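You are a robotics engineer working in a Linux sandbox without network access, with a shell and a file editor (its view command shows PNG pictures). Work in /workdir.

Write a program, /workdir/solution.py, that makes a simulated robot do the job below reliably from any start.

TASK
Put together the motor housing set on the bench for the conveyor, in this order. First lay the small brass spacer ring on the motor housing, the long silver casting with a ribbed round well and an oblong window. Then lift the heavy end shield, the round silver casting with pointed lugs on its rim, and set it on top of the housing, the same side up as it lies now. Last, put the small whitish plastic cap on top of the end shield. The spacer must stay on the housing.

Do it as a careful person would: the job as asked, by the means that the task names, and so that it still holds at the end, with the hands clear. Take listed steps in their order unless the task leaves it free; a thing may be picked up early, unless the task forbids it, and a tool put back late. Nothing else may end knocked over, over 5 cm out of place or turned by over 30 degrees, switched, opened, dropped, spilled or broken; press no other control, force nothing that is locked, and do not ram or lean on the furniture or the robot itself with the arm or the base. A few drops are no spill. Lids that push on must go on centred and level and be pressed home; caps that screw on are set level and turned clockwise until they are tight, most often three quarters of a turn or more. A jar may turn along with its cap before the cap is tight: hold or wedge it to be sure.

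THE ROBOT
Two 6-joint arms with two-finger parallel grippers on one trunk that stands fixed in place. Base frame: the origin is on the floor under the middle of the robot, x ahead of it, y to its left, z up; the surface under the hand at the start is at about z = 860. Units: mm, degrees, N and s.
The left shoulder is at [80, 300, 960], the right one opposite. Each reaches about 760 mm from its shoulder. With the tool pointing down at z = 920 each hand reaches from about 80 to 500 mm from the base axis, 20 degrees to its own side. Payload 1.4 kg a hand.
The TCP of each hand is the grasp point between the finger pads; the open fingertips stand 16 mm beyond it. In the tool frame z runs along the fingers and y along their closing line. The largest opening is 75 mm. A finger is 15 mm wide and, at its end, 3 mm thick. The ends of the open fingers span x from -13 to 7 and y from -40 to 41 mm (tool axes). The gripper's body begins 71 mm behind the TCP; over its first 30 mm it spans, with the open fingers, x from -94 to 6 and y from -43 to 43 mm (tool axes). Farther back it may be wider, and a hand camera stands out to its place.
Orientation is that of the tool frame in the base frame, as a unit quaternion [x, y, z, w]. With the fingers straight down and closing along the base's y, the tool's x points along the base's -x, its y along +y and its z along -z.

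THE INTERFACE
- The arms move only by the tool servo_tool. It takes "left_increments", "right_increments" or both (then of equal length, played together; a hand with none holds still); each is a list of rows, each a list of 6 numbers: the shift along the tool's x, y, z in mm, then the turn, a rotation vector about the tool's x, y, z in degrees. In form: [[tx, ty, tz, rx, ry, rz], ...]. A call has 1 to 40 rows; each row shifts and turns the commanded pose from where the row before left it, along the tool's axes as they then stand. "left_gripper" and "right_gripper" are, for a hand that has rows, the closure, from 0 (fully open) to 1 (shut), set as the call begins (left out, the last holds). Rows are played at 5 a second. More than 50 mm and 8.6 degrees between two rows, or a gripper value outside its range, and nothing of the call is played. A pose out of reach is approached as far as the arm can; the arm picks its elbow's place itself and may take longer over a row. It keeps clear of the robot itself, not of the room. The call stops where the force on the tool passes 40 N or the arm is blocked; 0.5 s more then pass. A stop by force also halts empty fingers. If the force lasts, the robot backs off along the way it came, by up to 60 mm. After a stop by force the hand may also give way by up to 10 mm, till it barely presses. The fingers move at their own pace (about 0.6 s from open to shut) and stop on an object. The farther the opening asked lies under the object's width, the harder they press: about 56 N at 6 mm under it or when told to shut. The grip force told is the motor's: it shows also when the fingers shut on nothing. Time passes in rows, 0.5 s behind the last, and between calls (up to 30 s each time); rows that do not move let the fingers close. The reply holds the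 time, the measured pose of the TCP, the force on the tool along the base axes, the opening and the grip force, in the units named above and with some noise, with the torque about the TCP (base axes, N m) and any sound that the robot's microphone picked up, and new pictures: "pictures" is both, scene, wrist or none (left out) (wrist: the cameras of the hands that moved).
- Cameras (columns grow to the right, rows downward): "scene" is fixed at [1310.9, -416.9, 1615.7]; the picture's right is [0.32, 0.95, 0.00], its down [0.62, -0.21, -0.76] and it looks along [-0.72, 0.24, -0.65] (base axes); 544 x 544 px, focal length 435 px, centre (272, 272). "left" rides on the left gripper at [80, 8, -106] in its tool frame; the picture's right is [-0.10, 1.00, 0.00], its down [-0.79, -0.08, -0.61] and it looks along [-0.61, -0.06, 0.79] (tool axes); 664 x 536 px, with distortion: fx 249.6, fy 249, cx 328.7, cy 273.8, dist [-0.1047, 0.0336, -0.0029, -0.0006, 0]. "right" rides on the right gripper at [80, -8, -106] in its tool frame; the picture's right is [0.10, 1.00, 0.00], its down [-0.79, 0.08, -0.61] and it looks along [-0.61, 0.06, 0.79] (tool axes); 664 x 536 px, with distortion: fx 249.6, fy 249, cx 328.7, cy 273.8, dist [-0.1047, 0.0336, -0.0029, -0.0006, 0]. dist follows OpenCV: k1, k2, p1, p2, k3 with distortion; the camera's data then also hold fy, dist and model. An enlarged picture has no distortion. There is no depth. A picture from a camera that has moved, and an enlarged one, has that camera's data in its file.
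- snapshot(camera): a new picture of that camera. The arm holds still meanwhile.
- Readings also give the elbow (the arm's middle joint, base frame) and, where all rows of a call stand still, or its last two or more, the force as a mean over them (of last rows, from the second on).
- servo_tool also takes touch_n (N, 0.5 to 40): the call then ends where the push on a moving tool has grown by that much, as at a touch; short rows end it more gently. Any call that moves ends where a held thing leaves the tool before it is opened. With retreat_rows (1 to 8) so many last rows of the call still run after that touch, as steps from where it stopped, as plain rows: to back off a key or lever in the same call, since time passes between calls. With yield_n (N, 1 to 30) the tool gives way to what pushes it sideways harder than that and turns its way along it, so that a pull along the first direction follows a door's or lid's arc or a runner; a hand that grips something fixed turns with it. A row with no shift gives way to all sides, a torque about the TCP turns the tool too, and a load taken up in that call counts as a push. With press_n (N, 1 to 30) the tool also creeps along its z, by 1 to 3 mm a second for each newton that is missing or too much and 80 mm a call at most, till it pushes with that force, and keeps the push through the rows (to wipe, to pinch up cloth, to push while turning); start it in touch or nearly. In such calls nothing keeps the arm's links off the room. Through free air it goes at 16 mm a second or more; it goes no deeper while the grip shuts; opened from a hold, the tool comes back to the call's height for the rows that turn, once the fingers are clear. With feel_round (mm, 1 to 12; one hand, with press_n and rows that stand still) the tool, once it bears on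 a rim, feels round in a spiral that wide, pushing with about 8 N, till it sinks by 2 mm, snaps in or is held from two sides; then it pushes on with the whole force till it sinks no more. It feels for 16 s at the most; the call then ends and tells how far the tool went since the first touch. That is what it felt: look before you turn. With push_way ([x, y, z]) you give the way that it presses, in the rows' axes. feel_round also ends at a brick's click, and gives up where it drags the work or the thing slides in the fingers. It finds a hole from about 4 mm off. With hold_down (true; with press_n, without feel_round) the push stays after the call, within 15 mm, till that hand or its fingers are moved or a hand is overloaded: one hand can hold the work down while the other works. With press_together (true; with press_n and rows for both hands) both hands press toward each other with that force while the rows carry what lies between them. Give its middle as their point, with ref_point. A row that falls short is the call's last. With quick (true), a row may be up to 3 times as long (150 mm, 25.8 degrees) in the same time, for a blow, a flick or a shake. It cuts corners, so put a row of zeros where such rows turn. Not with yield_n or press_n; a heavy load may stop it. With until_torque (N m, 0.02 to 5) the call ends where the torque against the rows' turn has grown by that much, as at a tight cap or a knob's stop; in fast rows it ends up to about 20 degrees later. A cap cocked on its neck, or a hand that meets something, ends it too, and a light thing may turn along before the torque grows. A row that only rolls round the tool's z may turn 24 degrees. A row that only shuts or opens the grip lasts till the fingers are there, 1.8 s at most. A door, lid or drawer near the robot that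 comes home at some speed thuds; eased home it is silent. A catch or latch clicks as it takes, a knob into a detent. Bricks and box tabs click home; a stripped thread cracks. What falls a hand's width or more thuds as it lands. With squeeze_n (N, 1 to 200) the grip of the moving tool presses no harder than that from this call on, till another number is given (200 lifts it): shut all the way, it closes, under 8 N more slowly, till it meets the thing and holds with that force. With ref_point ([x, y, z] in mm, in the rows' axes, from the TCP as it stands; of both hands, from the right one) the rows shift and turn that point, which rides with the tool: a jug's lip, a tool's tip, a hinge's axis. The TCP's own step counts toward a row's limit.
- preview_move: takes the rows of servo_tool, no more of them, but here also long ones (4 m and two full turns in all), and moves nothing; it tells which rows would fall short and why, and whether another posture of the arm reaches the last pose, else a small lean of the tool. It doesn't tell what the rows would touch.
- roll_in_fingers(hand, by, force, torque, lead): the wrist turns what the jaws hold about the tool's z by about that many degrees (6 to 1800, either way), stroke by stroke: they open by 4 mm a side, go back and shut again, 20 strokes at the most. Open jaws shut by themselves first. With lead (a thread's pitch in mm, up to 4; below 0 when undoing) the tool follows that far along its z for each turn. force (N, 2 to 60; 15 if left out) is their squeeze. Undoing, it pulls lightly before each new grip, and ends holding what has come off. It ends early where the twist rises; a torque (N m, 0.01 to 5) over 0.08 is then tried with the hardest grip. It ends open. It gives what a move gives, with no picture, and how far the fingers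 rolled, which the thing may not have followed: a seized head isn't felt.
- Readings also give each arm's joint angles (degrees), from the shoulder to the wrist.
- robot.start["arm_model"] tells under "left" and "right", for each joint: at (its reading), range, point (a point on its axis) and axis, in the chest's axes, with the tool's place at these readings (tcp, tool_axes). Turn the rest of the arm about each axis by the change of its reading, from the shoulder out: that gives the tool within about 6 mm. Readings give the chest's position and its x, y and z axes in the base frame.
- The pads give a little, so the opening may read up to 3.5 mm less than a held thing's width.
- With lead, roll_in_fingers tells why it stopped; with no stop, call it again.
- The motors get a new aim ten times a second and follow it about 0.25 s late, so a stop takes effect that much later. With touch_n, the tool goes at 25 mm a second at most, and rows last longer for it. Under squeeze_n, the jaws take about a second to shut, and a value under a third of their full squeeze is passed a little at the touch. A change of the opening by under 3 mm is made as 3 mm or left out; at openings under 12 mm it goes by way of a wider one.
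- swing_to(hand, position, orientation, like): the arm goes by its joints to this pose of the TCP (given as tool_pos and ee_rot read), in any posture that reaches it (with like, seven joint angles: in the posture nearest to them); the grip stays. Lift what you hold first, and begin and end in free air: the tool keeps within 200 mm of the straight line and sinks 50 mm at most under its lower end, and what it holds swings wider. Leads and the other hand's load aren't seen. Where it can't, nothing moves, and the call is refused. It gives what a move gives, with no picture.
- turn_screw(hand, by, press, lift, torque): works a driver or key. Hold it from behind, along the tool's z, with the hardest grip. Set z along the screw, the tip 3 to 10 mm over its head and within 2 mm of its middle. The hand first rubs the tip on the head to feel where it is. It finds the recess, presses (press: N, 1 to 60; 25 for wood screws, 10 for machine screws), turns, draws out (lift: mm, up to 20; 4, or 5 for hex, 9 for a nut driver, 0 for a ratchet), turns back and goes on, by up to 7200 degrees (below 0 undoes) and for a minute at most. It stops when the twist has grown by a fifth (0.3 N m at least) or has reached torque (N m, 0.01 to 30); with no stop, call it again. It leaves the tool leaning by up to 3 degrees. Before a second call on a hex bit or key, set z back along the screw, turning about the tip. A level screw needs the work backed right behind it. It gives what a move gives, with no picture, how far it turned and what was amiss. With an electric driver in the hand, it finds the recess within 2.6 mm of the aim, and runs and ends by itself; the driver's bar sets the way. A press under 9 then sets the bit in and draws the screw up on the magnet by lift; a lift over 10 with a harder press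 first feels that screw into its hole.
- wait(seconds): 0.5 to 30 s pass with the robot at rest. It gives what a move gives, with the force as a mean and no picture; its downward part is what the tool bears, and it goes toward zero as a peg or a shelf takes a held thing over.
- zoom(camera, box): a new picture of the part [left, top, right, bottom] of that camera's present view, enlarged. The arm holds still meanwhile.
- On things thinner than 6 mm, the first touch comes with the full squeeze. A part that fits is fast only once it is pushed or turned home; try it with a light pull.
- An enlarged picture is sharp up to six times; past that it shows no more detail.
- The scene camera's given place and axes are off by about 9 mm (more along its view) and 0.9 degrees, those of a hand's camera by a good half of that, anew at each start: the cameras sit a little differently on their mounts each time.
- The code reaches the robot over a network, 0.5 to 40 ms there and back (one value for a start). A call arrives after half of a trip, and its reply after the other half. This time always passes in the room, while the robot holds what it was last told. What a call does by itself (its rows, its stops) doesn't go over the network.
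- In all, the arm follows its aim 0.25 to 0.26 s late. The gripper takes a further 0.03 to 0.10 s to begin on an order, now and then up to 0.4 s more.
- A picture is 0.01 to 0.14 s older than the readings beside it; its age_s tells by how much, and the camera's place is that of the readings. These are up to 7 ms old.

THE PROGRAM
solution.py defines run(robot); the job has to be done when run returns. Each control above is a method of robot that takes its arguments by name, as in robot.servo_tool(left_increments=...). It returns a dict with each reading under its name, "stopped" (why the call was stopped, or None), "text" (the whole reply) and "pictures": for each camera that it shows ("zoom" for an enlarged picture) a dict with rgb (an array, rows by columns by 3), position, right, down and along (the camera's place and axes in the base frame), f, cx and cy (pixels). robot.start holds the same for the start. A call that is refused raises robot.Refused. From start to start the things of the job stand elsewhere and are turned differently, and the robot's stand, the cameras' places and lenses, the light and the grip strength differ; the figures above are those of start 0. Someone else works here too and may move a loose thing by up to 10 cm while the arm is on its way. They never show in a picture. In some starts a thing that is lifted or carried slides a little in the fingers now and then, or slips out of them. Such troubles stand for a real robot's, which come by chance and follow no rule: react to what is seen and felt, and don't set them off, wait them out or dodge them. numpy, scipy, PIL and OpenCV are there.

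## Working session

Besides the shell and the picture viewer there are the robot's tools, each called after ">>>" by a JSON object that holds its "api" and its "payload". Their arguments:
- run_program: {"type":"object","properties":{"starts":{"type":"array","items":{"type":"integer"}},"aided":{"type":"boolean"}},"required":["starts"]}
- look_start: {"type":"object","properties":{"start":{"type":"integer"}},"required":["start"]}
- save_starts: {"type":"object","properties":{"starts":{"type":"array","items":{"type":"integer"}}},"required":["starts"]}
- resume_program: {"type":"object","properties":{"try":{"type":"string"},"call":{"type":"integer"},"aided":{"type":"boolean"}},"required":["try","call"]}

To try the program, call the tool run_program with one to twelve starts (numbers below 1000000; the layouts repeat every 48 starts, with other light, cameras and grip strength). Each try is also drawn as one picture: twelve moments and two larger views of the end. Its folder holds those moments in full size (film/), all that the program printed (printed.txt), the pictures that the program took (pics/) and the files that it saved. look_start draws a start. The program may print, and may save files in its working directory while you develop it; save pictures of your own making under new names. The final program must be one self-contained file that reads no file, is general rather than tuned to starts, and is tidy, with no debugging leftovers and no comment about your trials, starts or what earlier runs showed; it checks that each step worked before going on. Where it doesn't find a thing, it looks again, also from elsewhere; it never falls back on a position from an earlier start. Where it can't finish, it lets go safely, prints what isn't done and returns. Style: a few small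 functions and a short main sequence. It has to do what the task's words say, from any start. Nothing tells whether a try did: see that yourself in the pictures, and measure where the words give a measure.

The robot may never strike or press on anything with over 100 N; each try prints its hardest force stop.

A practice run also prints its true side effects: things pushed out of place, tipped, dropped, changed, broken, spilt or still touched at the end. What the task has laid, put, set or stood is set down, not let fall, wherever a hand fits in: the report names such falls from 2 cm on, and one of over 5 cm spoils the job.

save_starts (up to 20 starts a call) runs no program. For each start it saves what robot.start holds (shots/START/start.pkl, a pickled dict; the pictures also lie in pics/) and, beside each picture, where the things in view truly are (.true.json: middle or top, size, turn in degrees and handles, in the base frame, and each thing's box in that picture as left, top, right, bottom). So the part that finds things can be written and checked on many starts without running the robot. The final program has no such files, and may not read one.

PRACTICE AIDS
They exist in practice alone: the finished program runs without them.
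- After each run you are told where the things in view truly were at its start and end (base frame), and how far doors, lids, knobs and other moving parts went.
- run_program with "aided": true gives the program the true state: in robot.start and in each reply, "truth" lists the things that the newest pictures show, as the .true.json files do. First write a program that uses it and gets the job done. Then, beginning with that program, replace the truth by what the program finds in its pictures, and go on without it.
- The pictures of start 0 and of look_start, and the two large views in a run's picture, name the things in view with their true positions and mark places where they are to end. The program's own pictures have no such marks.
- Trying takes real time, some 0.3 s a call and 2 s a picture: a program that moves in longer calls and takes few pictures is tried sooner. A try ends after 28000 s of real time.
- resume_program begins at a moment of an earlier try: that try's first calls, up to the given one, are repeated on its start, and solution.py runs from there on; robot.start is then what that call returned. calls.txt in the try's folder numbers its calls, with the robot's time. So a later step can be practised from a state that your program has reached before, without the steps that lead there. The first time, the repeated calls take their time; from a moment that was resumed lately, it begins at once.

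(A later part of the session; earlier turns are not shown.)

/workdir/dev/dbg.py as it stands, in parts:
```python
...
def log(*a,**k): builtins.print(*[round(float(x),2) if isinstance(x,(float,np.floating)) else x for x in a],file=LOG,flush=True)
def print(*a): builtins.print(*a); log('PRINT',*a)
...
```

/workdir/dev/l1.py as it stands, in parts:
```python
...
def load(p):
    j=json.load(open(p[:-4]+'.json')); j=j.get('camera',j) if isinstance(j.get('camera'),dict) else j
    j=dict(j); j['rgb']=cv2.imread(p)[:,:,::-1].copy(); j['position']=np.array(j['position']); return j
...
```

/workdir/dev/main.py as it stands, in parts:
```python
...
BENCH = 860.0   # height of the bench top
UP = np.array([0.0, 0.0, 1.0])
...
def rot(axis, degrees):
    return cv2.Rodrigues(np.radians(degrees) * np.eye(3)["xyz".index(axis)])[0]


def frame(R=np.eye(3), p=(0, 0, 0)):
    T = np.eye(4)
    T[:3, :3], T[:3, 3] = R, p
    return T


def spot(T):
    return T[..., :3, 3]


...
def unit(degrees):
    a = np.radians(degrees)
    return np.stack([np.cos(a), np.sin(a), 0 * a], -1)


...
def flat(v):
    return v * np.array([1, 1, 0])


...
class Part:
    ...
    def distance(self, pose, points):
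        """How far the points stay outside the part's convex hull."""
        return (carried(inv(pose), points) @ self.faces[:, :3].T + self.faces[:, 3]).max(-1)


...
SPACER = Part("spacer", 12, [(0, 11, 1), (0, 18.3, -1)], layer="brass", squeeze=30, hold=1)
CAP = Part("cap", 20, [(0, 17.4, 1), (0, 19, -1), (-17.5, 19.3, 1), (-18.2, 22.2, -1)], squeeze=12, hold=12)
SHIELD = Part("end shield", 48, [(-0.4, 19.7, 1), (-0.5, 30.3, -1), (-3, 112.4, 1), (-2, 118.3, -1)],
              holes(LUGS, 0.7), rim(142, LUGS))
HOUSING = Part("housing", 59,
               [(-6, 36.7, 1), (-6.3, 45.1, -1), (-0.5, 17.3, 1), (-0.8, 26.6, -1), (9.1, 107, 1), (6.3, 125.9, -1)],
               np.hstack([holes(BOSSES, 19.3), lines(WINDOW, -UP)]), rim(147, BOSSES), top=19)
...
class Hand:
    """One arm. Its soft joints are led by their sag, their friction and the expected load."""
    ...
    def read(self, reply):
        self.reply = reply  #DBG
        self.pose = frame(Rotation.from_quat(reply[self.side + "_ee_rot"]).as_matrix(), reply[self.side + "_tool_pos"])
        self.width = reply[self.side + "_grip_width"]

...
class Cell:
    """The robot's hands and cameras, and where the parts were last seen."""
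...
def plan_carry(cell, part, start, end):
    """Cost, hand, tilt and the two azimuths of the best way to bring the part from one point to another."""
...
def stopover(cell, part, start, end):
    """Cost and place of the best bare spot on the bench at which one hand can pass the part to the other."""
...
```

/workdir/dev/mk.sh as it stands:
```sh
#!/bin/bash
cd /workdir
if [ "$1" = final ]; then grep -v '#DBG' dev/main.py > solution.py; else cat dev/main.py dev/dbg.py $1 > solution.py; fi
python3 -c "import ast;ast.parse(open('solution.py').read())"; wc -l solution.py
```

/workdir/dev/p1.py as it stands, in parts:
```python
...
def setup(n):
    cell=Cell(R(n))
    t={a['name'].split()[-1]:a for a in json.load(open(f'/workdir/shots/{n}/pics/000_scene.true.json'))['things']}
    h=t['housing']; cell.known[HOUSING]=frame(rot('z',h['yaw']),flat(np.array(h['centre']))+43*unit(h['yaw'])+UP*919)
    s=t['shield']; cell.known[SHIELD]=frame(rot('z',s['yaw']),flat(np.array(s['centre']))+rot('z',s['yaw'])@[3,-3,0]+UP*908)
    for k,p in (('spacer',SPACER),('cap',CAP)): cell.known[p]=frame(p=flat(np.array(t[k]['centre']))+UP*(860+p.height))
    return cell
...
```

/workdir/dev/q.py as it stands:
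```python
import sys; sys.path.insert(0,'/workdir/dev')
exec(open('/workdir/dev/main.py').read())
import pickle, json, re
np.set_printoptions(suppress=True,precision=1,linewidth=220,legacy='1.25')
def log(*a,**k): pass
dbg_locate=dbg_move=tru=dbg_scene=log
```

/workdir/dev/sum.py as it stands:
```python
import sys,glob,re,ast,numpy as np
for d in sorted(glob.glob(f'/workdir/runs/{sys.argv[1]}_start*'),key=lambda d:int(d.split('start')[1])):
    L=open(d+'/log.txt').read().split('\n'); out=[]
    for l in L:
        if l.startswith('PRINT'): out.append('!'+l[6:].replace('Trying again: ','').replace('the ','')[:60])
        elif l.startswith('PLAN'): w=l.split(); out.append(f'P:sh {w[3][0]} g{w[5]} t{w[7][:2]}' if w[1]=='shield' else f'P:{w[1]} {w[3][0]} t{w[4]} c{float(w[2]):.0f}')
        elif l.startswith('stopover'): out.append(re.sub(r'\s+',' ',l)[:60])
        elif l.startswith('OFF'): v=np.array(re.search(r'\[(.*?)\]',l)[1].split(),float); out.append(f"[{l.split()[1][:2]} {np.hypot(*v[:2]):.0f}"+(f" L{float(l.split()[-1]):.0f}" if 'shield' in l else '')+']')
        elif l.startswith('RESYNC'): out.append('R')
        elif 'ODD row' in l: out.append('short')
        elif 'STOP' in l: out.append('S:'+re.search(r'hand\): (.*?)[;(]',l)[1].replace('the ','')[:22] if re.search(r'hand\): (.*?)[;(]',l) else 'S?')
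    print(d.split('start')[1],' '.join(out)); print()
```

>>> {"api": "run_program", "payload": {"starts": [36,61,62,63,64,65,66,67,68,69,70,71], "aided": true}}

```text
start 36: the program ran to its end; ended at 347 s after 205 calls; force stops 0; side effects: none; picture: runs/042_start36/film.png
truly, at the start (base frame, mm): twelve millimetre brass spacer middle [432.0, 400.0, 866.0], turned -119.0 degrees; motor housing middle [710.0, 98.0, 899.0], turned -180.0 degrees; end shield middle [624.0, -239.0, 884.0], turned -90.0 degrees; blanking cap middle [763.0, 319.0, 870.0], turned -58.0 degrees; steel pinion middle [740.0, -500.0, 871.0], turned -90.0 degrees; kitchen scale tare button middle [704.0, 745.0, 879.0], slid to -0.0 (shut 0.0, open 2.0)
truly, at the end (base frame, mm): motor housing middle [710.0, 98.0, 899.0], turned 180.0 degrees; end shield middle [668.0, 89.0, 962.0], turned -104.0 degrees; blanking cap middle [662.0, 88.0, 996.0], turned -79.0 degrees
truly, parts that move: kitchen scale tare button slides from 0 (shut) to 2 (open) mm: -0 at the start, -0 to -0 on the way, -0 at the end; gauge plunger slides from 0 (shut) to 35 (open) mm: -0 at the start, -0 to -0 on the way, -0 at the end; end zone switch turns from -45 (shut) to 45 (open) degrees: 0 at the start, 0 to 0 on the way, 0 at the end; mains switch turns from -45 (shut) to 45 (open) degrees: 45 at the start, 45 to 45 on the way, 45 at the end; line switch turns from -45 (shut) to 45 (open) degrees: 0 at the start, 0 to 0 on the way, 0 at the end
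Trying again: the spacer is not where it was.
Done.

start 61: the program ran to its end; ended at 275 s after 210 calls; force stops 0; side effects: none; picture: runs/042_start61/film.png
truly, at the start (base frame, mm): twelve millimetre brass spacer middle [538.0, 296.0, 866.0], turned 79.0 degrees; motor housing middle [519.0, 80.0, 899.0], turned 0.0 degrees; end shield middle [513.0, -350.0, 884.0], turned -144.0 degrees; blanking cap middle [616.0, 294.0, 870.0], turned -120.0 degrees; kitchen scale middle [740.0, 650.0, 869.0], turned -90.0 degrees
truly, at the end (base frame, mm): motor housing middle [519.0, 82.0, 899.0], turned 0.0 degrees; end shield middle [561.0, 73.0, 962.0], turned -156.0 degrees; blanking cap middle [560.0, 80.0, 996.0], turned -106.0 degrees
truly, parts that move: kitchen scale tare button slides from 0 (shut) to 2 (open) mm: -0 at the start, -0 to -0 on the way, -0 at the end; heater start button slides from 0 (shut) to 4 (open) mm: -0 at the start, -0 to -0 on the way, -0 at the end; gauge plunger slides from 0 (shut) to 35 (open) mm: -0 at the start, -0 to -0 on the way, -0 at the end
Trying again: the spacer is not where it was.
Done.

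start 62: the program ran to its end; ended at 277 s after 191 calls; force stops 0; side effects: none; picture: runs/042_start62/film.png
truly, at the start (base frame, mm): twelve millimetre brass spacer middle [540.0, 363.0, 866.0], turned -109.0 degrees; motor housing middle [708.0, 77.0, 899.0], turned -180.0 degrees; end shield middle [476.0, -280.0, 884.0], turned 87.0 degrees; blanking cap middle [610.0, 269.0, 870.0], turned 151.0 degrees; steel pinion middle [690.0, -550.0, 871.0], turned -90.0 degrees
truly, at the end (base frame, mm): motor housing middle [708.0, 78.0, 899.0], turned -180.0 degrees; end shield middle [662.0, 69.0, 962.0], turned 73.0 degrees; blanking cap middle [662.0, 70.0, 996.0], turned 136.0 degrees
truly, parts that move: kitchen scale tare button slides from 0 (shut) to 2 (open) mm: -0 at the start, -0 to -0 on the way, -0 at the end; index button slides from 0 (shut) to 4 (open) mm: -0 at the start, -0 to -0 on the way, -0 at the end; line switch turns from -45 (shut) to 45 (open) degrees: 0 at the start, 0 to 0 on the way, 0 at the end; gauge plunger slides from 0 (shut) to 35 (open) mm: -0 at the start, -0 to -0 on the way, -0 at the end; end zone switch turns from -45 (shut) to 45 (open) degrees: 0 at the start, 0 to 0 on the way, 0 at the end; mains switch turns from -45 (shut) to 45 (open) degrees: 45 at the start, 45 to 45 on the way, 45 at the end
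Done.

start 63: the program ran to its end; ended at 306 s after 185 calls; force stops 0; side effects: none; picture: runs/042_start63/film.png
truly, at the start (base frame, mm): twelve millimetre brass spacer middle [448.0, 127.0, 866.0], turned 148.0 degrees; motor housing middle [610.0, -153.0, 899.0], turned -176.0 degrees; end shield middle [428.0, -519.0, 884.0], turned 176.0 degrees; blanking cap middle [586.0, 174.0, 870.0], turned -65.0 degrees; kitchen scale middle [690.0, 500.0, 869.0], turned -90.0 degrees; ball bearing middle [778.0, 212.0, 872.0], turned -90.0 degrees; ball bearing middle [778.0, 117.0, 872.0], turned -70.0 degrees; bearing tray middle [820.0, 164.0, 877.0], turned -90.0 degrees
truly, at the end (base frame, mm): twelve millimetre brass spacer middle [561.0, -161.0, 923.0], turned 121.0 degrees; motor housing middle [610.0, -153.0, 899.0], turned -177.0 degrees; end shield middle [568.0, -165.0, 962.0], turned 137.0 degrees; blanking cap middle [574.0, -162.0, 996.0], turned -82.0 degrees
truly, parts that move: kitchen scale tare button slides from 0 (shut) to 2 (open) mm: -0 at the start, -0 to -0 on the way, -0 at the end; gauge plunger slides from 0 (shut) to 35 (open) mm: -0 at the start, -0 to -0 on the way, -0 at the end; heater start button slides from 0 (shut) to 4 (open) mm: -0 at the start, -0 to -0 on the way, -0 at the end
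Done.

start 64: the program ran to its end; ended at 219 s after 162 calls; force stops 0; side effects: none; picture: runs/042_start64/film.png
truly, at the start (base frame, mm): twelve millimetre brass spacer middle [452.0, 138.0, 866.0], turned -97.0 degrees; motor housing middle [464.0, -118.0, 899.0], turned 8.0 degrees; end shield middle [547.0, -462.0, 884.0], turned -91.0 degrees; blanking cap middle [669.0, 111.0, 870.0], turned 145.0 degrees; kitchen scale middle [690.0, 550.0, 869.0], turned -90.0 degrees; ball bearing middle [778.0, 204.0, 872.0], turned -90.0 degrees; ball bearing middle [778.0, 109.0, 872.0], turned -70.0 degrees; bearing tray middle [820.0, 156.0, 877.0], turned -90.0 degrees
truly, at the end (base frame, mm): motor housing middle [464.0, -118.0, 899.0], turned 8.0 degrees; end shield middle [516.0, -118.0, 962.0], turned -94.0 degrees; blanking cap middle [507.0, -116.0, 996.0], turned 123.0 degrees
truly, parts that move: gauge plunger slides from 0 (shut) to 35 (open) mm: -0 at the start, -0 to -0 on the way, -0 at the end; heater start button slides from 0 (shut) to 4 (open) mm: -0 at the start, -0 to -0 on the way, -0 at the end; mains switch turns from -45 (shut) to 45 (open) degrees: 45 at the start, 45 to 45 on the way, 45 at the end; end zone switch turns from -45 (shut) to 45 (open) degrees: 0 at the start, 0 to 0 on the way, 0 at the end; line switch turns from -45 (shut) to 45 (open) degrees: 0 at the start, 0 to 0 on the way, 0 at the end
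Done.

start 65: the program ran to its end; ended at 356 s after 220 calls; force stops 0; side effects: none; picture: runs/042_start65/film.png
truly, at the start (base frame, mm): twelve millimetre brass spacer middle [438.0, 308.0, 866.0], turned -88.0 degrees; motor housing middle [708.0, 134.0, 899.0], turned 177.0 degrees; end shield middle [507.0, -289.0, 884.0], turned 6.0 degrees; blanking cap middle [646.0, 437.0, 870.0], turned 159.0 degrees; kitchen scale tare button middle [604.0, 645.0, 879.0], slid to -0.0 (shut 0.0, open 2.0); ball bearing middle [816.0, 383.0, 872.0], turned -70.0 degrees
truly, at the end (base frame, mm): motor housing middle [708.0, 134.0, 899.0], turned 177.0 degrees; end shield middle [663.0, 136.0, 962.0], turned -8.0 degrees; blanking cap middle [665.0, 129.0, 996.0], turned 128.0 degrees
truly, parts that move: kitchen scale tare button slides from 0 (shut) to 2 (open) mm: -0 at the start, -0 to -0 on the way, -0 at the end; end zone switch turns from -45 (shut) to 45 (open) degrees: 0 at the start, 0 to 0 on the way, 0 at the end; line switch turns from -45 (shut) to 45 (open) degrees: 0 at the start, 0 to 0 on the way, 0 at the end; mains switch turns from -45 (shut) to 45 (open) degrees: 45 at the start, 45 to 45 on the way, 45 at the end; index button slides from 0 (shut) to 4 (open) mm: -0 at the start, -0 to -0 on the way, -0 at the end; gauge plunger slides from 0 (shut) to 35 (open) mm: -0 at the start, -0 to -0 on the way, -0 at the end; heater start button slides from 0 (shut) to 4 (open) mm: -0 at the start, -0 to -0 on the way, -0 at the end
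Done.

start 66: the program ran to its end; ended at 299 s after 214 calls; force stops 0; side effects: none; picture: runs/042_start66/film.png
truly, at the start (base frame, mm): twelve millimetre brass spacer middle [550.0, 378.0, 866.0], turned -118.0 degrees; motor housing middle [654.0, 34.0, 899.0], turned 173.0 degrees; end shield middle [548.0, -356.0, 884.0], turned -82.0 degrees; blanking cap middle [654.0, 291.0, 870.0], turned -35.0 degrees; kitchen scale middle [690.0, 600.0, 869.0], turned -90.0 degrees
truly, at the end (base frame, mm): motor housing middle [654.0, 34.0, 899.0], turned 173.0 degrees; end shield middle [613.0, 39.0, 962.0], turned -99.0 degrees; blanking cap middle [607.0, 40.0, 996.0], turned -65.0 degrees
truly, parts that move: heater start button slides from 0 (shut) to 4 (open) mm: -0 at the start, -0 to -0 on the way, -0 at the end; kitchen scale tare button slides from 0 (shut) to 2 (open) mm: -0 at the start, -0 to -0 on the way, -0 at the end; line switch turns from -45 (shut) to 45 (open) degrees: 0 at the start, 0 to 0 on the way, 0 at the end; end zone switch turns from -45 (shut) to 45 (open) degrees: 0 at the start, 0 to 0 on the way, 0 at the end; gauge plunger slides from 0 (shut) to 35 (open) mm: -0 at the start, -0 to -0 on the way, -0 at the end; mains switch turns from -45 (shut) to 45 (open) degrees: 45 at the start, 45 to 45 on the way, 45 at the end
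Trying again: the spacer is not where it was.
Done.

start 67: the program ran to its end; ended at 356 s after 220 calls; force stops 0; side effects: none; picture: runs/042_start67/film.png
truly, at the start (base frame, mm): twelve millimetre brass spacer middle [373.0, 494.0, 866.0], turned -73.0 degrees; motor housing middle [645.0, 240.0, 899.0], turned 8.0 degrees; end shield middle [490.0, -179.0, 884.0], turned 52.0 degrees; blanking cap middle [570.0, 562.0, 870.0], turned -5.0 degrees; steel pinion middle [640.0, -500.0, 871.0], turned -90.0 degrees
truly, at the end (base frame, mm): motor housing middle [645.0, 240.0, 899.0], turned 8.0 degrees; end shield middle [685.0, 238.0, 962.0], turned 44.0 degrees; blanking cap middle [685.0, 235.0, 996.0], turned -32.0 degrees
truly, parts that move: kitchen scale tare button slides from 0 (shut) to 2 (open) mm: -0 at the start, -0 to -0 on the way, -0 at the end; line switch turns from -45 (shut) to 45 (open) degrees: 0 at the start, 0 to 0 on the way, 0 at the end; end zone switch turns from -45 (shut) to 45 (open) degrees: 0 at the start, 0 to 0 on the way, 0 at the end; mains switch turns from -45 (shut) to 45 (open) degrees: 45 at the start, 45 to 45 on the way, 45 at the end; index button slides from 0 (shut) to 4 (open) mm: -0 at the start, -0 to -0 on the way, -0 at the end; press button slides from 0 (shut) to 4 (open) mm: -0 at the start, -0 to -0 on the way, -0 at the end; gauge plunger slides from 0 (shut) to 35 (open) mm: -0 at the start, -0 to -0 on the way, -0 at the end; heater start button slides from 0 (shut) to 4 (open) mm: -0 at the start, -0 to -0 on the way, -0 at the end
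Trying again: the cap is not where it was.
Done.

start 68: the program ran to its end; ended at 413 s after 282 calls; force stops 0; side effects: none; picture: runs/042_start68/film.png
truly, at the start (base frame, mm): twelve millimetre brass spacer middle [500.0, 385.0, 866.0], turned -103.0 degrees; motor housing middle [687.0, 29.0, 899.0], turned -178.0 degrees; end shield middle [563.0, -404.0, 884.0], turned -180.0 degrees; blanking cap middle [599.0, 230.0, 870.0], turned -124.0 degrees; kitchen scale tare button middle [604.0, 545.0, 879.0], slid to -0.0 (shut 0.0, open 2.0); kitchen scale middle [690.0, 600.0, 869.0], turned -90.0 degrees
truly, at the end (base frame, mm): motor housing middle [687.0, 29.0, 899.0], turned -178.0 degrees; end shield middle [643.0, 20.0, 962.0], turned -145.0 degrees; blanking cap middle [640.0, 22.0, 996.0], turned -144.0 degrees
truly, parts that move: kitchen scale tare button slides from 0 (shut) to 2 (open) mm: -0 at the start, -0 to -0 on the way, -0 at the end; heater start button slides from 0 (shut) to 4 (open) mm: -0 at the start, -0 to -0 on the way, -0 at the end; line switch turns from -45 (shut) to 45 (open) degrees: 0 at the start, 0 to 0 on the way, 0 at the end; end zone switch turns from -45 (shut) to 45 (open) degrees: 0 at the start, 0 to 0 on the way, 0 at the end; index button slides from 0 (shut) to 4 (open) mm: -0 at the start, -0 to -0 on the way, -0 at the end; mains switch turns from -45 (shut) to 45 (open) degrees: 45 at the start, 45 to 45 on the way, 45 at the end; gauge plunger slides from 0 (shut) to 35 (open) mm: -0 at the start, -0 to -0 on the way, -0 at the end; press button slides from 0 (shut) to 4 (open) mm: -0 at the start, -0 to -0 on the way, -0 at the end
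Trying again: the end shield did not follow the hand.
Trying again: the end shield did not follow the hand.
Done.

start 69: the program ran to its end; ended at 271 s after 191 calls; force stops 0; side effects: none; picture: runs/042_start69/film.png
truly, at the start (base frame, mm): twelve millimetre brass spacer middle [561.0, 162.0, 866.0], turned -6.0 degrees; motor housing middle [557.0, -29.0, 899.0], turned 0.0 degrees; end shield middle [621.0, -436.0, 884.0], turned 71.0 degrees; blanking cap middle [635.0, 257.0, 870.0], turned -98.0 degrees; kitchen scale tare button middle [654.0, 545.0, 879.0], slid to -0.0 (shut 0.0, open 2.0); ball bearing middle [828.0, 319.0, 872.0], turned -90.0 degrees; ball bearing middle [828.0, 224.0, 872.0], turned -70.0 degrees
truly, at the end (base frame, mm): motor housing middle [557.0, -29.0, 899.0], turned 0.0 degrees; end shield middle [596.0, -33.0, 962.0], turned 87.0 degrees; blanking cap middle [602.0, -39.0, 996.0], turned -130.0 degrees
truly, parts that move: kitchen scale tare button slides from 0 (shut) to 2 (open) mm: -0 at the start, -0 to -0 on the way, -0 at the end; gauge plunger slides from 0 (shut) to 35 (open) mm: -0 at the start, -0 to -0 on the way, -0 at the end; emergency stop slides from 0 (shut) to 8 (open) mm: 0 at the start, 0 to 0 on the way, 0 at the end; press button slides from 0 (shut) to 4 (open) mm: -0 at the start, -0 to -0 on the way, -0 at the end; heater start button slides from 0 (shut) to 4 (open) mm: -0 at the start, -0 to -0 on the way, -0 at the end
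Done.

start 70: the program ran to its end; ended at 450 s after 268 calls; force stops 0; side effects: none; picture: runs/042_start70/film.png
truly, at the start (base frame, mm): twelve millimetre brass spacer middle [496.0, 160.0, 866.0], turned 85.0 degrees; motor housing middle [557.0, -135.0, 899.0], turned 0.0 degrees; end shield middle [616.0, -498.0, 884.0], turned 88.0 degrees; blanking cap middle [602.0, 59.0, 870.0], turned -115.0 degrees; kitchen scale tare button middle [654.0, 495.0, 879.0], slid to -0.0 (shut 0.0, open 2.0); kitchen scale middle [740.0, 550.0, 869.0], turned -90.0 degrees; ball bearing middle [828.0, 213.0, 872.0], turned -90.0 degrees
truly, at the end (base frame, mm): motor housing middle [557.0, -135.0, 899.0], turned 0.0 degrees; end shield middle [598.0, -143.0, 962.0], turned 99.0 degrees; blanking cap middle [602.0, -143.0, 996.0], turned -88.0 degrees
truly, parts that move: kitchen scale tare button slides from 0 (shut) to 2 (open) mm: -0 at the start, -0 to -0 on the way, -0 at the end; gauge plunger slides from 0 (shut) to 35 (open) mm: -0 at the start, -0 to -0 on the way, -0 at the end
Done.

start 71: the program ran to its end; ended at 268 s after 181 calls; force stops 0; side effects: none; picture: runs/042_start71/film.png
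truly, at the start (base frame, mm): twelve millimetre brass spacer middle [357.0, 266.0, 866.0], turned 6.0 degrees; motor housing middle [685.0, 119.0, 899.0], turned -177.0 degrees; end shield middle [459.0, -261.0, 884.0], turned 176.0 degrees; blanking cap middle [598.0, 331.0, 870.0], turned -100.0 degrees; steel pinion middle [640.0, -500.0, 871.0], turned -90.0 degrees
truly, at the end (base frame, mm): twelve millimetre brass spacer middle [643.0, 118.0, 923.0], turned 32.0 degrees; motor housing middle [685.0, 119.0, 899.0], turned -177.0 degrees; end shield middle [635.0, 104.0, 962.0], turned 171.0 degrees; blanking cap middle [633.0, 111.0, 996.0], turned -119.0 degrees
truly, parts that move: index button slides from 0 (shut) to 4 (open) mm: -0 at the start, -0 to -0 on the way, -0 at the end; gauge plunger slides from 0 (shut) to 35 (open) mm: -0 at the start, -0 to -0 on the way, -0 at the end; line switch turns from -45 (shut) to 45 (open) degrees: 0 at the start, 0 to 0 on the way, 0 at the end; press button slides from 0 (shut) to 4 (open) mm: -0 at the start, -0 to -0 on the way, -0 at the end
Done.
```

```bash
cd /workdir; python3 dev/sum.py 042 | grep -E '^(68|70|71|36|65)' | cut -c1-520; ls start0/pics shots/0 shots/0/pics; cat shots/0/pics/*scene.true.json | head -c 1800; python3 - <<'E'
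import cv2
a=cv2.imread('/workdir/runs/042_start71/film.png')[600:1000,100:540]
b=cv2.imread('/workdir/start0/pics/000_scene.png')
cv2.imwrite('/workdir/dev/v.png',cv2.hconcat([cv2.resize(a,(1100,1000),interpolation=cv2.INTER_CUBIC),cv2.resize(b,(1000,1000),interpolation=cv2.INTER_CUBIC)]))
E
```

```text
36 [sp 377] P:spacer l t44 c55 !spacer is not where it was. [sp 281] P:spacer l t44 c59 [sp 11] [sh 334 L1] P:sh r g182 t52 [sh 243 L20] P:sh r g0 t52 [sh 66 L1] P:sh l g182 t52 R [sh 9 L1] [ca 246] P:cap l t56 c71 [ca 3] !Done.
65 [sp 281] P:spacer l t44 c50 [sp 9] [sh 450 L1] P:sh r g112 t24 [sh 389 L0] P:sh l g56 t48 [sh 244 L17] P:sh l g238 t52 [sh 24 L0] P:sh l g112 t48 [sh 7 L0] [ca 300] P:cap l t52 c43 [ca 3] !Done.
68 [sp 376] P:spacer l t44 c54 [sp 8] [sh 432 L1] P:sh r g238 t48 [sh 249 L16] P:sh r g238 t48 S:held thing left tool !end shield did not follow hand. [sh 254 L16] P:sh r g238 t40 [sh 239 L17] P:sh r g56 t52 S:held thing left tool !end shield did not follow hand. [sh 242 L17] P:sh r g56 t52 [sh 24 L1] P:sh l g238 t48 [sh 5 L1] [ca 200] P:cap l t52 c51 [ca 1] !Done.
70 [sp 307] P:spacer r t44 c39 [sp 11] [sh 360 L1] P:sh r g0 t36 [sh 254 L18] P:sh r g182 t48 [sh 15 L1] P:sh r g182 t44 [sh 8 L1] [ca 164] stopover 127.84 [450. 120. 860.] direct 315.87 P:cap l t56 c109 [ca 293] P:cap r t48 c21 [ca 2] !Done.
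71 [sp 320] P:spacer l t44 c43 [sp 3] [sh 412 L0] P:sh r g238 t52 [sh 249 L17] P:sh l g56 t52 [sh 13 L0] P:sh l g56 t44 [sh 10 L0] [ca 224] P:cap l t48 c34 [ca 3] !Done.
shots/0:
pics
start.pkl

shots/0/pics:
000_left.json
000_left.png
000_left.true.json
000_right.json
000_right.png
000_right.true.json
000_scene.json
000_scene.png
000_scene.true.json

start0/pics:
000_left.json
000_left.png
000_right.json
000_right.png
000_scene.json
000_scene.png
{"time_s": 0.0, "things": [{"name": "twelve millimetre brass spacer", "centre": [433.0, 222.0, 866.0], "size": [38.0, 38.0, 12.0], "yaw": -121.0, "tilt": 0, "foot_top_z": [860.0, 872.0], "box": [375, 240, 388, 250]}, {"name": "motor housing", "centre": [545.0, -20.0, 899.0], "size": [382.0, 296.0, 78.0], "yaw": 0.0, "tilt": 0, "foot_top_z": [860.0, 938.0], "box": [259, 219, 392, 341]}, {"name": "end shield", "centre": [578.0, -438.0, 884.0], "size": [295.0, 334.0, 48.0], "yaw": 51.0, "tilt": 0, "foot_top_z": [860.0, 908.0], "box": [75, 278, 230, 386]}, {"name": "blanking cap", "centre": [666.0, 290.0, 870.0], "size": [44.0, 43.0, 20.0], "yaw": -146.0, "tilt": 0, "foot_top_z": [860.0, 880.0], "box": [440, 282, 459, 298]}, {"name": "kitchen scale tare button", "centre": [604.0, 495.0, 879.0], "handles": [[604.0, 495.0, 881.0]], "moves": "slides", "axis": [0.0, 0.0, -1.0], "now": -0.0, "shut_open": [0.0, 2.0]}, {"name": "kitchen scale", "centre": [690.0, 550.0, 869.0], "size": [170.0, 220.0, 18.0], "yaw": -90.0, "tilt": 0, "foot_top_z": [860.0, 878.0], "box": [488, 246, 544, 307]}, {"name": "ball bearing", "centre": [816.0, 328.0, 872.0], "size": [72.0, 72.0, 17.0], "yaw": -90.0, "tilt": 0, "foot_top_z": [864.0, 881.0], "box": [485, 313, 521, 340]}, {"name": "ball bearing", "centre": [816.0, 233.0, 872.0], "size": [72.0, 72.0, 17.0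], "yaw": -70.0, "tilt": 0, "foot_top_z": [864.0, 881.0], "box": [452, 322, 486, 350]}]}
```

View /workdir/dev/v.png

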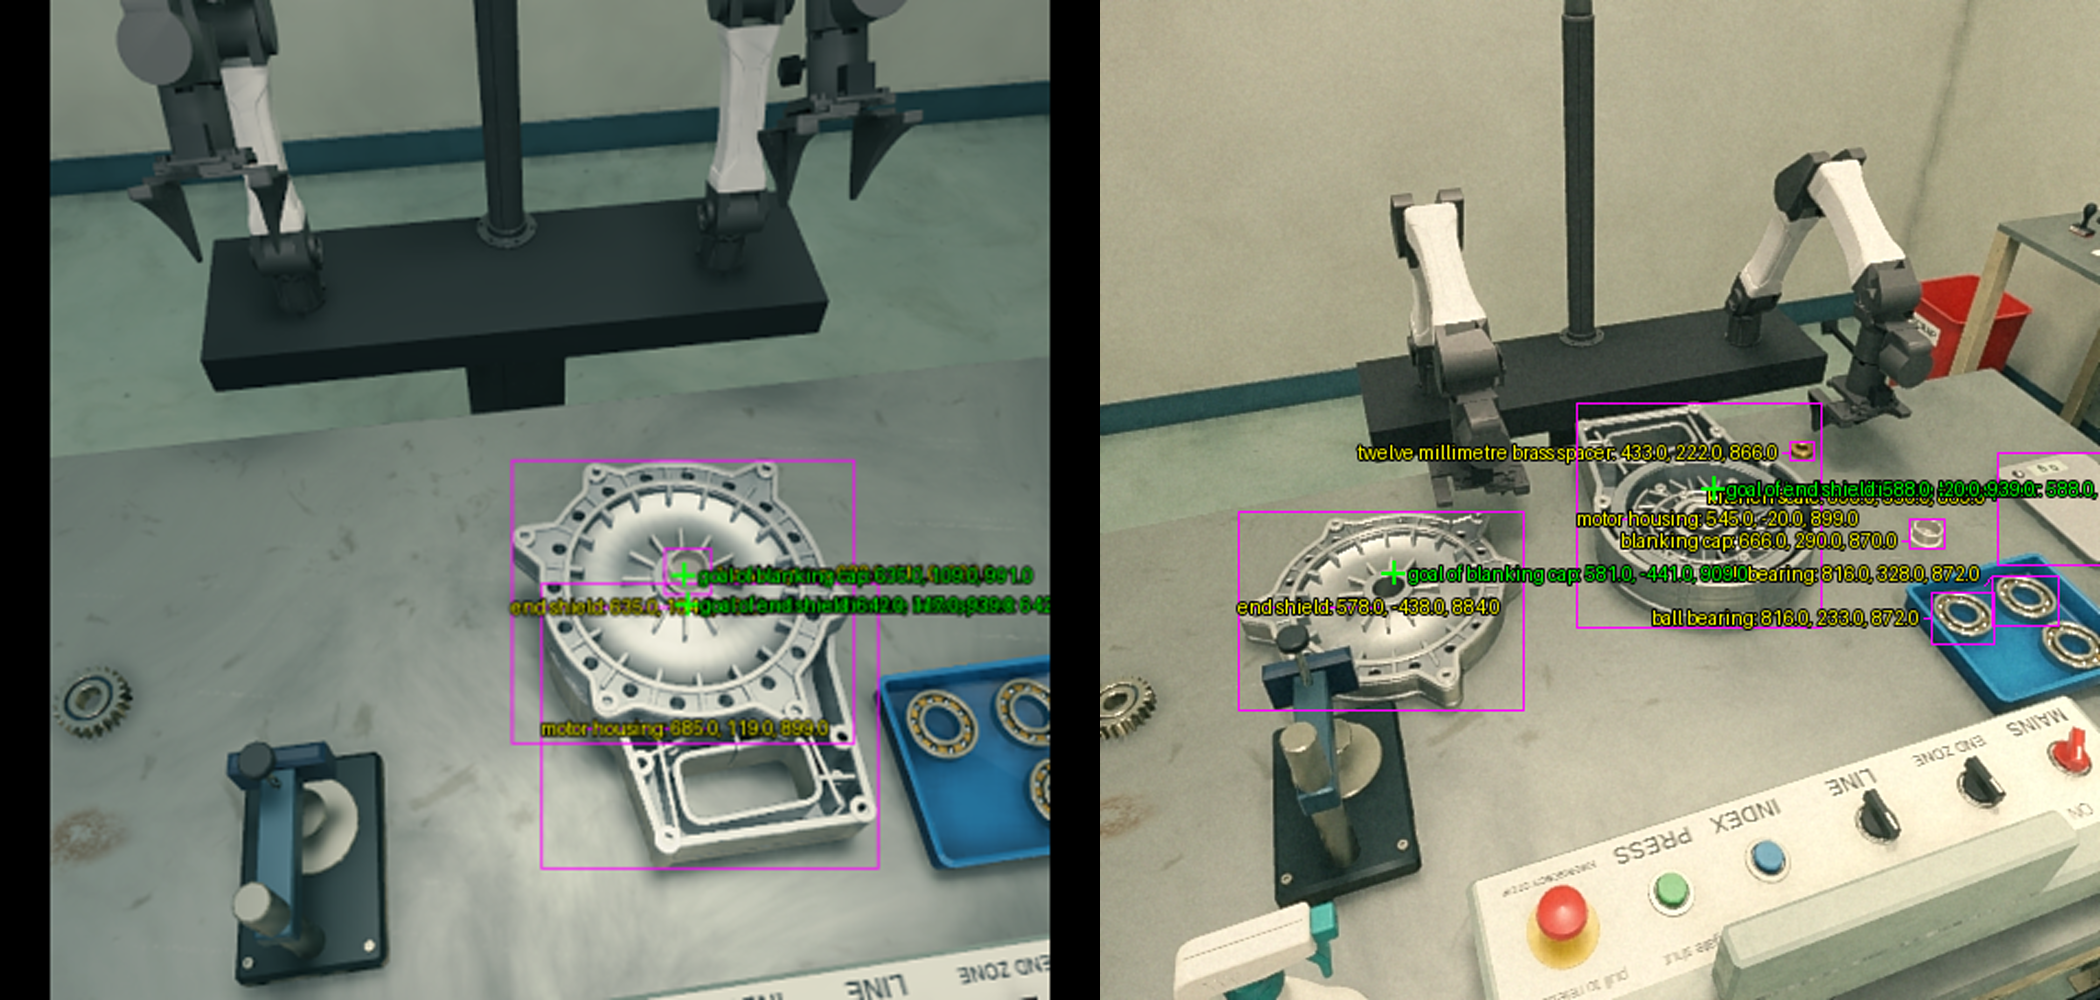

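```bash
cd /workdir; python3 - <<'E'
import re,glob,ast,numpy as np
for d in sorted(glob.glob('runs/03[6-9]_*')+glob.glob('runs/04*')):
    last={};why=False
    for l in open(d+'/log.txt'):
        if 'not where it was' in l: why=True
        if 'TRUTH' in l:
            T={t[0]:np.array(t[1]) for t in ast.literal_eval(l.split('TRUTH')[1].strip())}
            for k in T:
                if why and k in last and 8<np.linalg.norm(T[k]-last[k]):
                    h=T.get('housing',last.get('housing'))
                    print(d[5:],k,last[k][:2].astype(int),(T[k]-last[k]).astype(int),round(np.linalg.norm(T[k]-last[k])),end=' | ')
            last.update(T); why=False
E
cat dev/p2.py | head -30
```

```text
036_start14 cap [610 269] [-51 -18   0] 54 | 036_start2 spacer [527 199] [-55  -3   0] 55 | 036_start3 spacer [518 122] [64 44  0] 78 | 037_start19 spacer [373 494] [  7 -83   0] 83 | 037_start20 spacer [500 385] [-74  56   0] 93 | 037_start7 spacer [462  86] [-47 -59   0] 75 | 037_start9 spacer [371  45] [ 42 -54   0] 68 | 038_start28 cap [674 322] [-43  58   0] 72 | 038_start30 spacer [502 374] [-51  38   0] 64 | 039_start36 spacer [432 400] [ 26 -61   0] 66 | 039_start38 cap [709 329] [-27  46   0] 53 | 039_start39 spacer [472 151] [-34  40   0] 52 | 039_start41 spacer [473 247] [-76 -22   0] 79 | 039_start43 spacer [488 201] [-10  81   0] 82 | 040_start24 spacer [371 431] [-21 -59   0] 63 | 040_start46 spacer [518 291] [-67 -72   0] 98 | 040_start47 spacer [384 254] [94 -9  0] 94 | 041_start49 spacer [461 270] [ 54 -26   0] 60 | 041_start52 cap [608 263] [ 8 53  0] 54 | 041_start56 spacer [326 177] [ 72 -41   0] 83 | 042_start36 spacer [432 400] [ 47 -87   0] 99 | 042_start61 spacer [538 296] [60 52  0] 79 | 042_start66 spacer [550 378] [-12 -91   0] 92 | 042_start67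 cap [570 562] [ 80 -28   0] 85 | exec(open('/workdir/dev/p1.py').read().split("def one")[0])
import time
def one(a):
    n,seed=a; rng=np.random.default_rng(seed); cell=setup(n); t=time.time()
    S0=cell.known[SHIELD]
    if seed%2:   # dropped flat somewhere on the planned way
        plan=plan_shield(cell,S0)
        if plan[0]>90: plan=min(plan,plan_shield(cell,S0,True),key=first)
        cost,hand,gap,pinch,steps=plan; H=cell.known[HOUSING]; walls=carried(H,np.vstack([HOUSING.outline[::3]+UP*z for z in(-40,-10,19)]))
        for T,_,_ in steps:
            S=tipped(spot(T),heading(T[:3,0]))@inv(stance_at(gap))
            if SHIELD.distance(S,walls).min()<-3: break
            cell.known[SHIELD]=S
    else:
        H=cell.known[HOUSING]; walls=carried(H,np.vstack([HOUSING.outline[::3]+UP*z for z in(-40,-10,19)]))
        while True:
            S=frame(rot('z',rng.uniform(-25,25))@S0[:3,:3],spot(S0)+unit(rng.uniform(0,360))*rng.uniform(50,100))
            if SHIELD.distance(S,walls).min()>3 and S[0,3]>cell.edge+110: break
        cell.known[SHIELD]=S
    return f"{n} {'drop' if seed%2 else 'move'} {chain(cell)} ({time.time()-t:.0f}s)"
from multiprocessing import Pool
with Pool() as P: out=P.map(one,[(n,int(sys.argv[1])+2*n) for n in range(48)])
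print('\n'.join(o for o in out if '(' in o[:10]))
```

```bash
cd /workdir; sed -n 1,22p dev/p1.py | cut -c1-220; cat > dev/p3.py <<'E'
exec(open('/workdir/dev/p1.py').read().split("def one")[0])
import glob
def is_bare(view,place): return True
def truth(n,key):
    for f in sorted(glob.glob(f'/workdir/shots/{n}/pics/*.true.json')):
        for t in json.load(open(f))['things']:
            if t['name'].endswith(key): return np.array(t['centre'])
Hand.overlook=lambda s,p:None; Hand.picture=lambda s,box=None:None; Cell.park=lambda s:None
def one(a):
    n,seed=a; rng=np.random.default_rng(seed); out=[]
    for part,base in ((SPACER,HOUSING),(CAP,SHIELD)):
        cell=setup(n); H=cell.known[HOUSING]
        if part is CAP: cell.known[SHIELD]=frame(rot('z',rng.uniform(0,360)),flat(spot(H))+UP*986)
        p0=truth(n,part.name)
        if p0 is None: continue
        while True:
            p=flat(p0)+UP*BENCH+unit(rng.uniform(0,360))*rng.uniform(50,100)
            if HOUSING.distance(H,p[None]+UP*10)[0]>30 and p[0]>cell.edge+25: break
        end=spot(cell.known[base]); c=plan_carry(cell,part,p,end)[0]; c2=None
        if c>110:
            c2,place=stopover(cell,part,p,end)
            if c2<c: c=max(plan_carry(cell,part,p,place)[0],plan_carry(cell,part,place,end)[0])
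        out.append((n,part.name,c,p[:2].round(),(p-p0)[:2].round(),round(HOUSING.distance(H,p[None]+UP*10)[0])))
    return out
from multiprocessing import Pool
with Pool() as P: out=sum(P.map(one,[(n,int(sys.argv[1])+100*k+n) for n in range(48) for k in range(int(sys.argv[2]))]),[])
print(len(out))
for o in out:
    if o[2]>150: print(*o)
E
time python3 dev/p3.py 1 4
```

```text
exec(open('/workdir/dev/q.py').read())
class R:
    def __init__(s,n): s.start=pickle.load(open(f'/workdir/shots/{n}/start.pkl','rb'))
def setup(n):
    cell=Cell(R(n))
    t={a['name'].split()[-1]:a for a in json.load(open(f'/workdir/shots/{n}/pics/000_scene.true.json'))['things']}
    h=t['housing']; cell.known[HOUSING]=frame(rot('z',h['yaw']),flat(np.array(h['centre']))+43*unit(h['yaw'])+UP*919)
    s=t['shield']; cell.known[SHIELD]=frame(rot('z',s['yaw']),flat(np.array(s['centre']))+rot('z',s['yaw'])@[3,-3,0]+UP*908)
    for k,p in (('spacer',SPACER),('cap',CAP)): cell.known[p]=frame(p=flat(np.array(t[k]['centre']))+UP*(860+p.height))
    return cell
def lagof(hand,T,push):
    q=joints(hand.side,T); lead=GIVE*(levers(hand.side,q)@push)
    return norm(spot(forward(hand.side,q+lead))-spot(T)), abs(lead).max()
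def chain(cell):
    out=[]
    for k in range(5):
        S0=cell.known[SHIELD]
        plan=plan_shield(cell,S0)
        if plan[0]>90 and S0[2,3]<RIM and lean(S0)<9: out.append('(%.0f)'%plan[0]); plan=min(plan,plan_shield(cell,S0,True),key=first)
        if plan[0]==np.inf: out.append('FAIL'); break
        cost,hand,gap,pinch,steps=plan
        L=np.max([lagof(hand,T@pinch,UP*s) for T,s,d in steps],0)
384
6 cap inf [750.  29.] [ 39. -81.] 101
6 cap inf [774. 143.] [63. 33.] 202
6 cap inf [743.  56.] [ 32. -54.] 116
26 cap inf [772. 159.] [ 56. -35.] 155
26 cap inf [771. 263.] [55. 69.] 238
33 cap inf [771. 142.] [ 23. -91.] 47
33 cap inf [760. 169.] [ 12. -64.] 59
35 cap inf [747. 103.] [67. 23.] 167
36 cap inf [808. 345.] [45. 26.] 120
36 cap inf [833. 279.] [ 70. -40.] 59
37 cap inf [805. 158.] [89. 23.] 259
38 cap inf [785. 375.] [76. 46.] 249
39 cap inf [795. 288.] [79. 31.] 259
42 cap inf [774. 401.] [14. 86.] 147
42 cap inf [814. 363.] [54. 48.] 115
42 cap inf [814. 352.] [54. 37.] 104
46 cap inf [767. 253.] [78. 60.] 147
real	4m43.451s
user	8m12.890s
sys	0m3.330s
```

```bash
cd /workdir; dev/mk.sh final; grep -nE "log\(|dbg|tru\(|truth|pickle|open\(|DBG|\.raw|\.reply" solution.py; python3 - <<'E'
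import ast,builtins,symtable
src=open('/workdir/solution.py').read()
g={}; exec(src,g)
def walk(t):
    for s in t.get_symbols():
        if s.is_global() and s.is_referenced() and s.get_name() not in g and not hasattr(builtins,s.get_name()): print('undefined',t.get_name(),s.get_name())
        if t.get_type()=='function' and s.is_local() and s.is_assigned() and not s.is_referenced() and s.get_name()!='_' and not any(s.get_name() in [x.get_name() for x in c.get_symbols()] for c in t.get_children()): print('unused',t.get_name(),s.get_name())
    for c in t.get_children(): walk(c)
walk(symtable.symtable(src,'s','exec'))
print(max(map(len,src.split('\n'))))
E
sed -n '/^def pick/,/^# -.*the shield/p;/^def move_shield/,$p' solution.py
```

```text
955 solution.py
164:        self.layers = {"grey": np.log((red + green + blue) / 3 + 10),
165:                       "brass": np.log(np.maximum(red + green - blue, 0) + 10),
unused circles out
unused locate spread
unused levers pad
unused calibrate finger
unused calibrate facing
unused park outward
unused genexpr points
unused plan_carry places
unused front_lift walls
unused plan_shield needed
120
def pick(cell, hand, part, azimuth, tilt):
    """Take the part up. Gives the planned grasp and how much lower the fingers closed."""
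    def grasp_for(pose):
        return holding(part, spot(pose) - UP * part.height, azimuth, tilt)
    hand.fly(backed(grasp_for(cell.known[part]), 150))
    cell.doubted.append(cell.known[part])
    grasp = close_in(hand, part, cell.known[part], grasp_for)
    cell.doubted.pop()
    hand.grip(62)
    hand.go(moved(grasp, -6 * UP), 6)
    hand.grip(0, part.squeeze)
    sunk = grasp[2, 3] - hand.pose[2, 3]
    hand.go(moved(grasp, 25 * UP), 8)
    if not hand.holds():
        raise Trouble(f"the {part.name} did not come up with the hand")
    return grasp, sunk


def set_down(hand, goal, depth):
    """Lower the part onto its support, aiming so much deeper, open the fingers and back off."""
    hand.go(backed(goal, 6), 6)
    hand.go(moved(goal, -UP * depth), 3)
    hand.grip(62)
    hand.go(backed(hand.pose, 45), 8)
    hand.grip(75)


def bring(cell, part, base, aim):
    """Take the part to the base's hub, aiming off by so much, or else as far as a spot from which the other hand can.

    Gives where the part should then be."""
    start, end = spot(cell.known[part]) - UP * part.height, spot(cell.known[base])
    plan = plan_carry(cell, part, start, end)
    if plan[0] > 110:
        cost, place = stopover(cell, part, start, end)
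        if cost < plan[0]:
            base, end, plan = None, place, plan_carry(cell, part, start, place)
    cost, hand, tilt, pick_azimuth, azimuth = plan
    if cost > 200:
        raise Trouble(f"the {part.name} cannot be brought to its place")
    cell.tried.update((hand, part, way) for way in {pick_azimuth, azimuth})
    grasp, sunk = pick(cell, hand, part, pick_azimuth, tilt)
    try:
        if base is None:
            goal = holding(part, end + UP * (carried(grasp, TIP)[2] - part.hold - start[2]), azimuth, tilt)
            carry(cell, hand, backed(goal, 30))
        else:
            carry(cell, hand, backed(holding(part, end, azimuth, tilt), 85))
            goal = close_in(hand, base, cell.known[base], lambda pose: holding(part, spot(pose) + aim, azimuth, tilt))
    except Trouble:
        if hand.holds():
            carry(cell, hand, backed(grasp, 30))
            set_down(hand, grasp, sunk + 5)
        raise
    set_down(hand, goal, sunk + (12 if base is None else 7))
    return frame(p=end + UP * part.height)


def put(cell, part, base):
    """Stand the part on the base's hub, and see that it is there."""
    guesses, aim, tolerance = [cell.known[part]] if part in cell.known else [], np.zeros(3), 12
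    for tries_left in range(10, -1, -1):
        cell.spy(base, [cell.known[base]])
        pose = cell.find(part, guesses)
        miss = flat(spot(pose) - spot(cell.known[base]))
        if norm(miss) < tolerance:
            return
        if not tries_left:
            raise Trouble(f"the {part.name} would not stay on the {base.name}")
        if norm(miss) < 30:
            aim, tolerance = -0.6 * miss, tolerance + 3
        try:
            guesses = [bring(cell, part, base, aim), pose]
        except Trouble as trouble:
            print(f"Trying again: {trouble}.")
            cell.let_go()
            guesses = [pose]


# ---------------------------------------------------------------- the shield
def move_shield(cell):
    """Pinch the shield's rim and bring it one stage further. Gives where it should then be."""
    shield = cell.known[SHIELD]
    plan = plan_shield(cell, shield)
    if plan[0] > 90 and shield[2, 3] < RIM and lean(shield) < 9:
        plan = min(plan, plan_shield(cell, shield, shunt=True), key=first)
    if plan[0] == np.inf:
        raise Trouble("the end shield is out of reach")
    _, hand, gap, pinch, steps = plan
    cell.tried[hand, gap] += 1
    stances, shares, drags = zip(*steps)
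    stance = shield @ stance_at(gap)
    hand.fly(backed(stance @ pinch, 150))
    hand.go(moved(close_in(hand, SHIELD, shield, lambda pose: pose @ stance_at(gap) @ pinch), -6 * UP), 6)
    hand.grip(0)
    if not hand.holds():
        raise Trouble("the fingers missed the end shield's rim")
    offset = spot(hand.pose) - spot(stance @ pinch)
    grasp = inv(stance) @ moved(hand.pose, -offset)
    haul(hand, [moved(T @ grasp, offset) for T in stances], shares, drags)
    hand.relax()
    reached = moved(hand.pose, -offset) @ inv(stance_at(gap) @ grasp)
    cell.let_go()
    cell.tried.clear()
    return reached


def mount_shield(cell):
    """Bring the shield onto the housing, and see that it lies level over the well."""
    guesses, tolerance = [cell.known[SHIELD]], 10
    for tries_left in range(16, -1, -1):
        shield = cell.find(SHIELD, guesses)
        if shield[2, 3] < RIM and lean(shield) < 9:
            cell.find(HOUSING, [cell.known[HOUSING]])
        if shield[2, 3] > RIM and lean(shield) < 9:
            if norm(flat(spot(shield) - spot(cell.known[HOUSING]))) < tolerance:
                return
            tolerance = min(tolerance + 3, 25)
        if not tries_left:
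            raise Trouble("the end shield could not be centred on the housing")
        try:
            guesses = [move_shield(cell), shield]
        except Trouble as trouble:
            print(f"Trying again: {trouble}.")
            cell.let_go()
            guesses = [shield]


def run(robot):
    cell = Cell(robot)
    steps = {"finding the castings": cell.survey,
             "the spacer on the housing": lambda: put(cell, SPACER, HOUSING),
             "the end shield on the housing": lambda: mount_shield(cell),
             "the cap on the end shield": lambda: put(cell, CAP, SHIELD)}
    try:
        for name in list(steps):
            steps[name]()
            del steps[name]
        print("Done.")
    except (Trouble, robot.Refused) as trouble:
        print(f"Not done: {', '.join(steps)} ({trouble}).")
        cell.let_go()
    cell.park()
```

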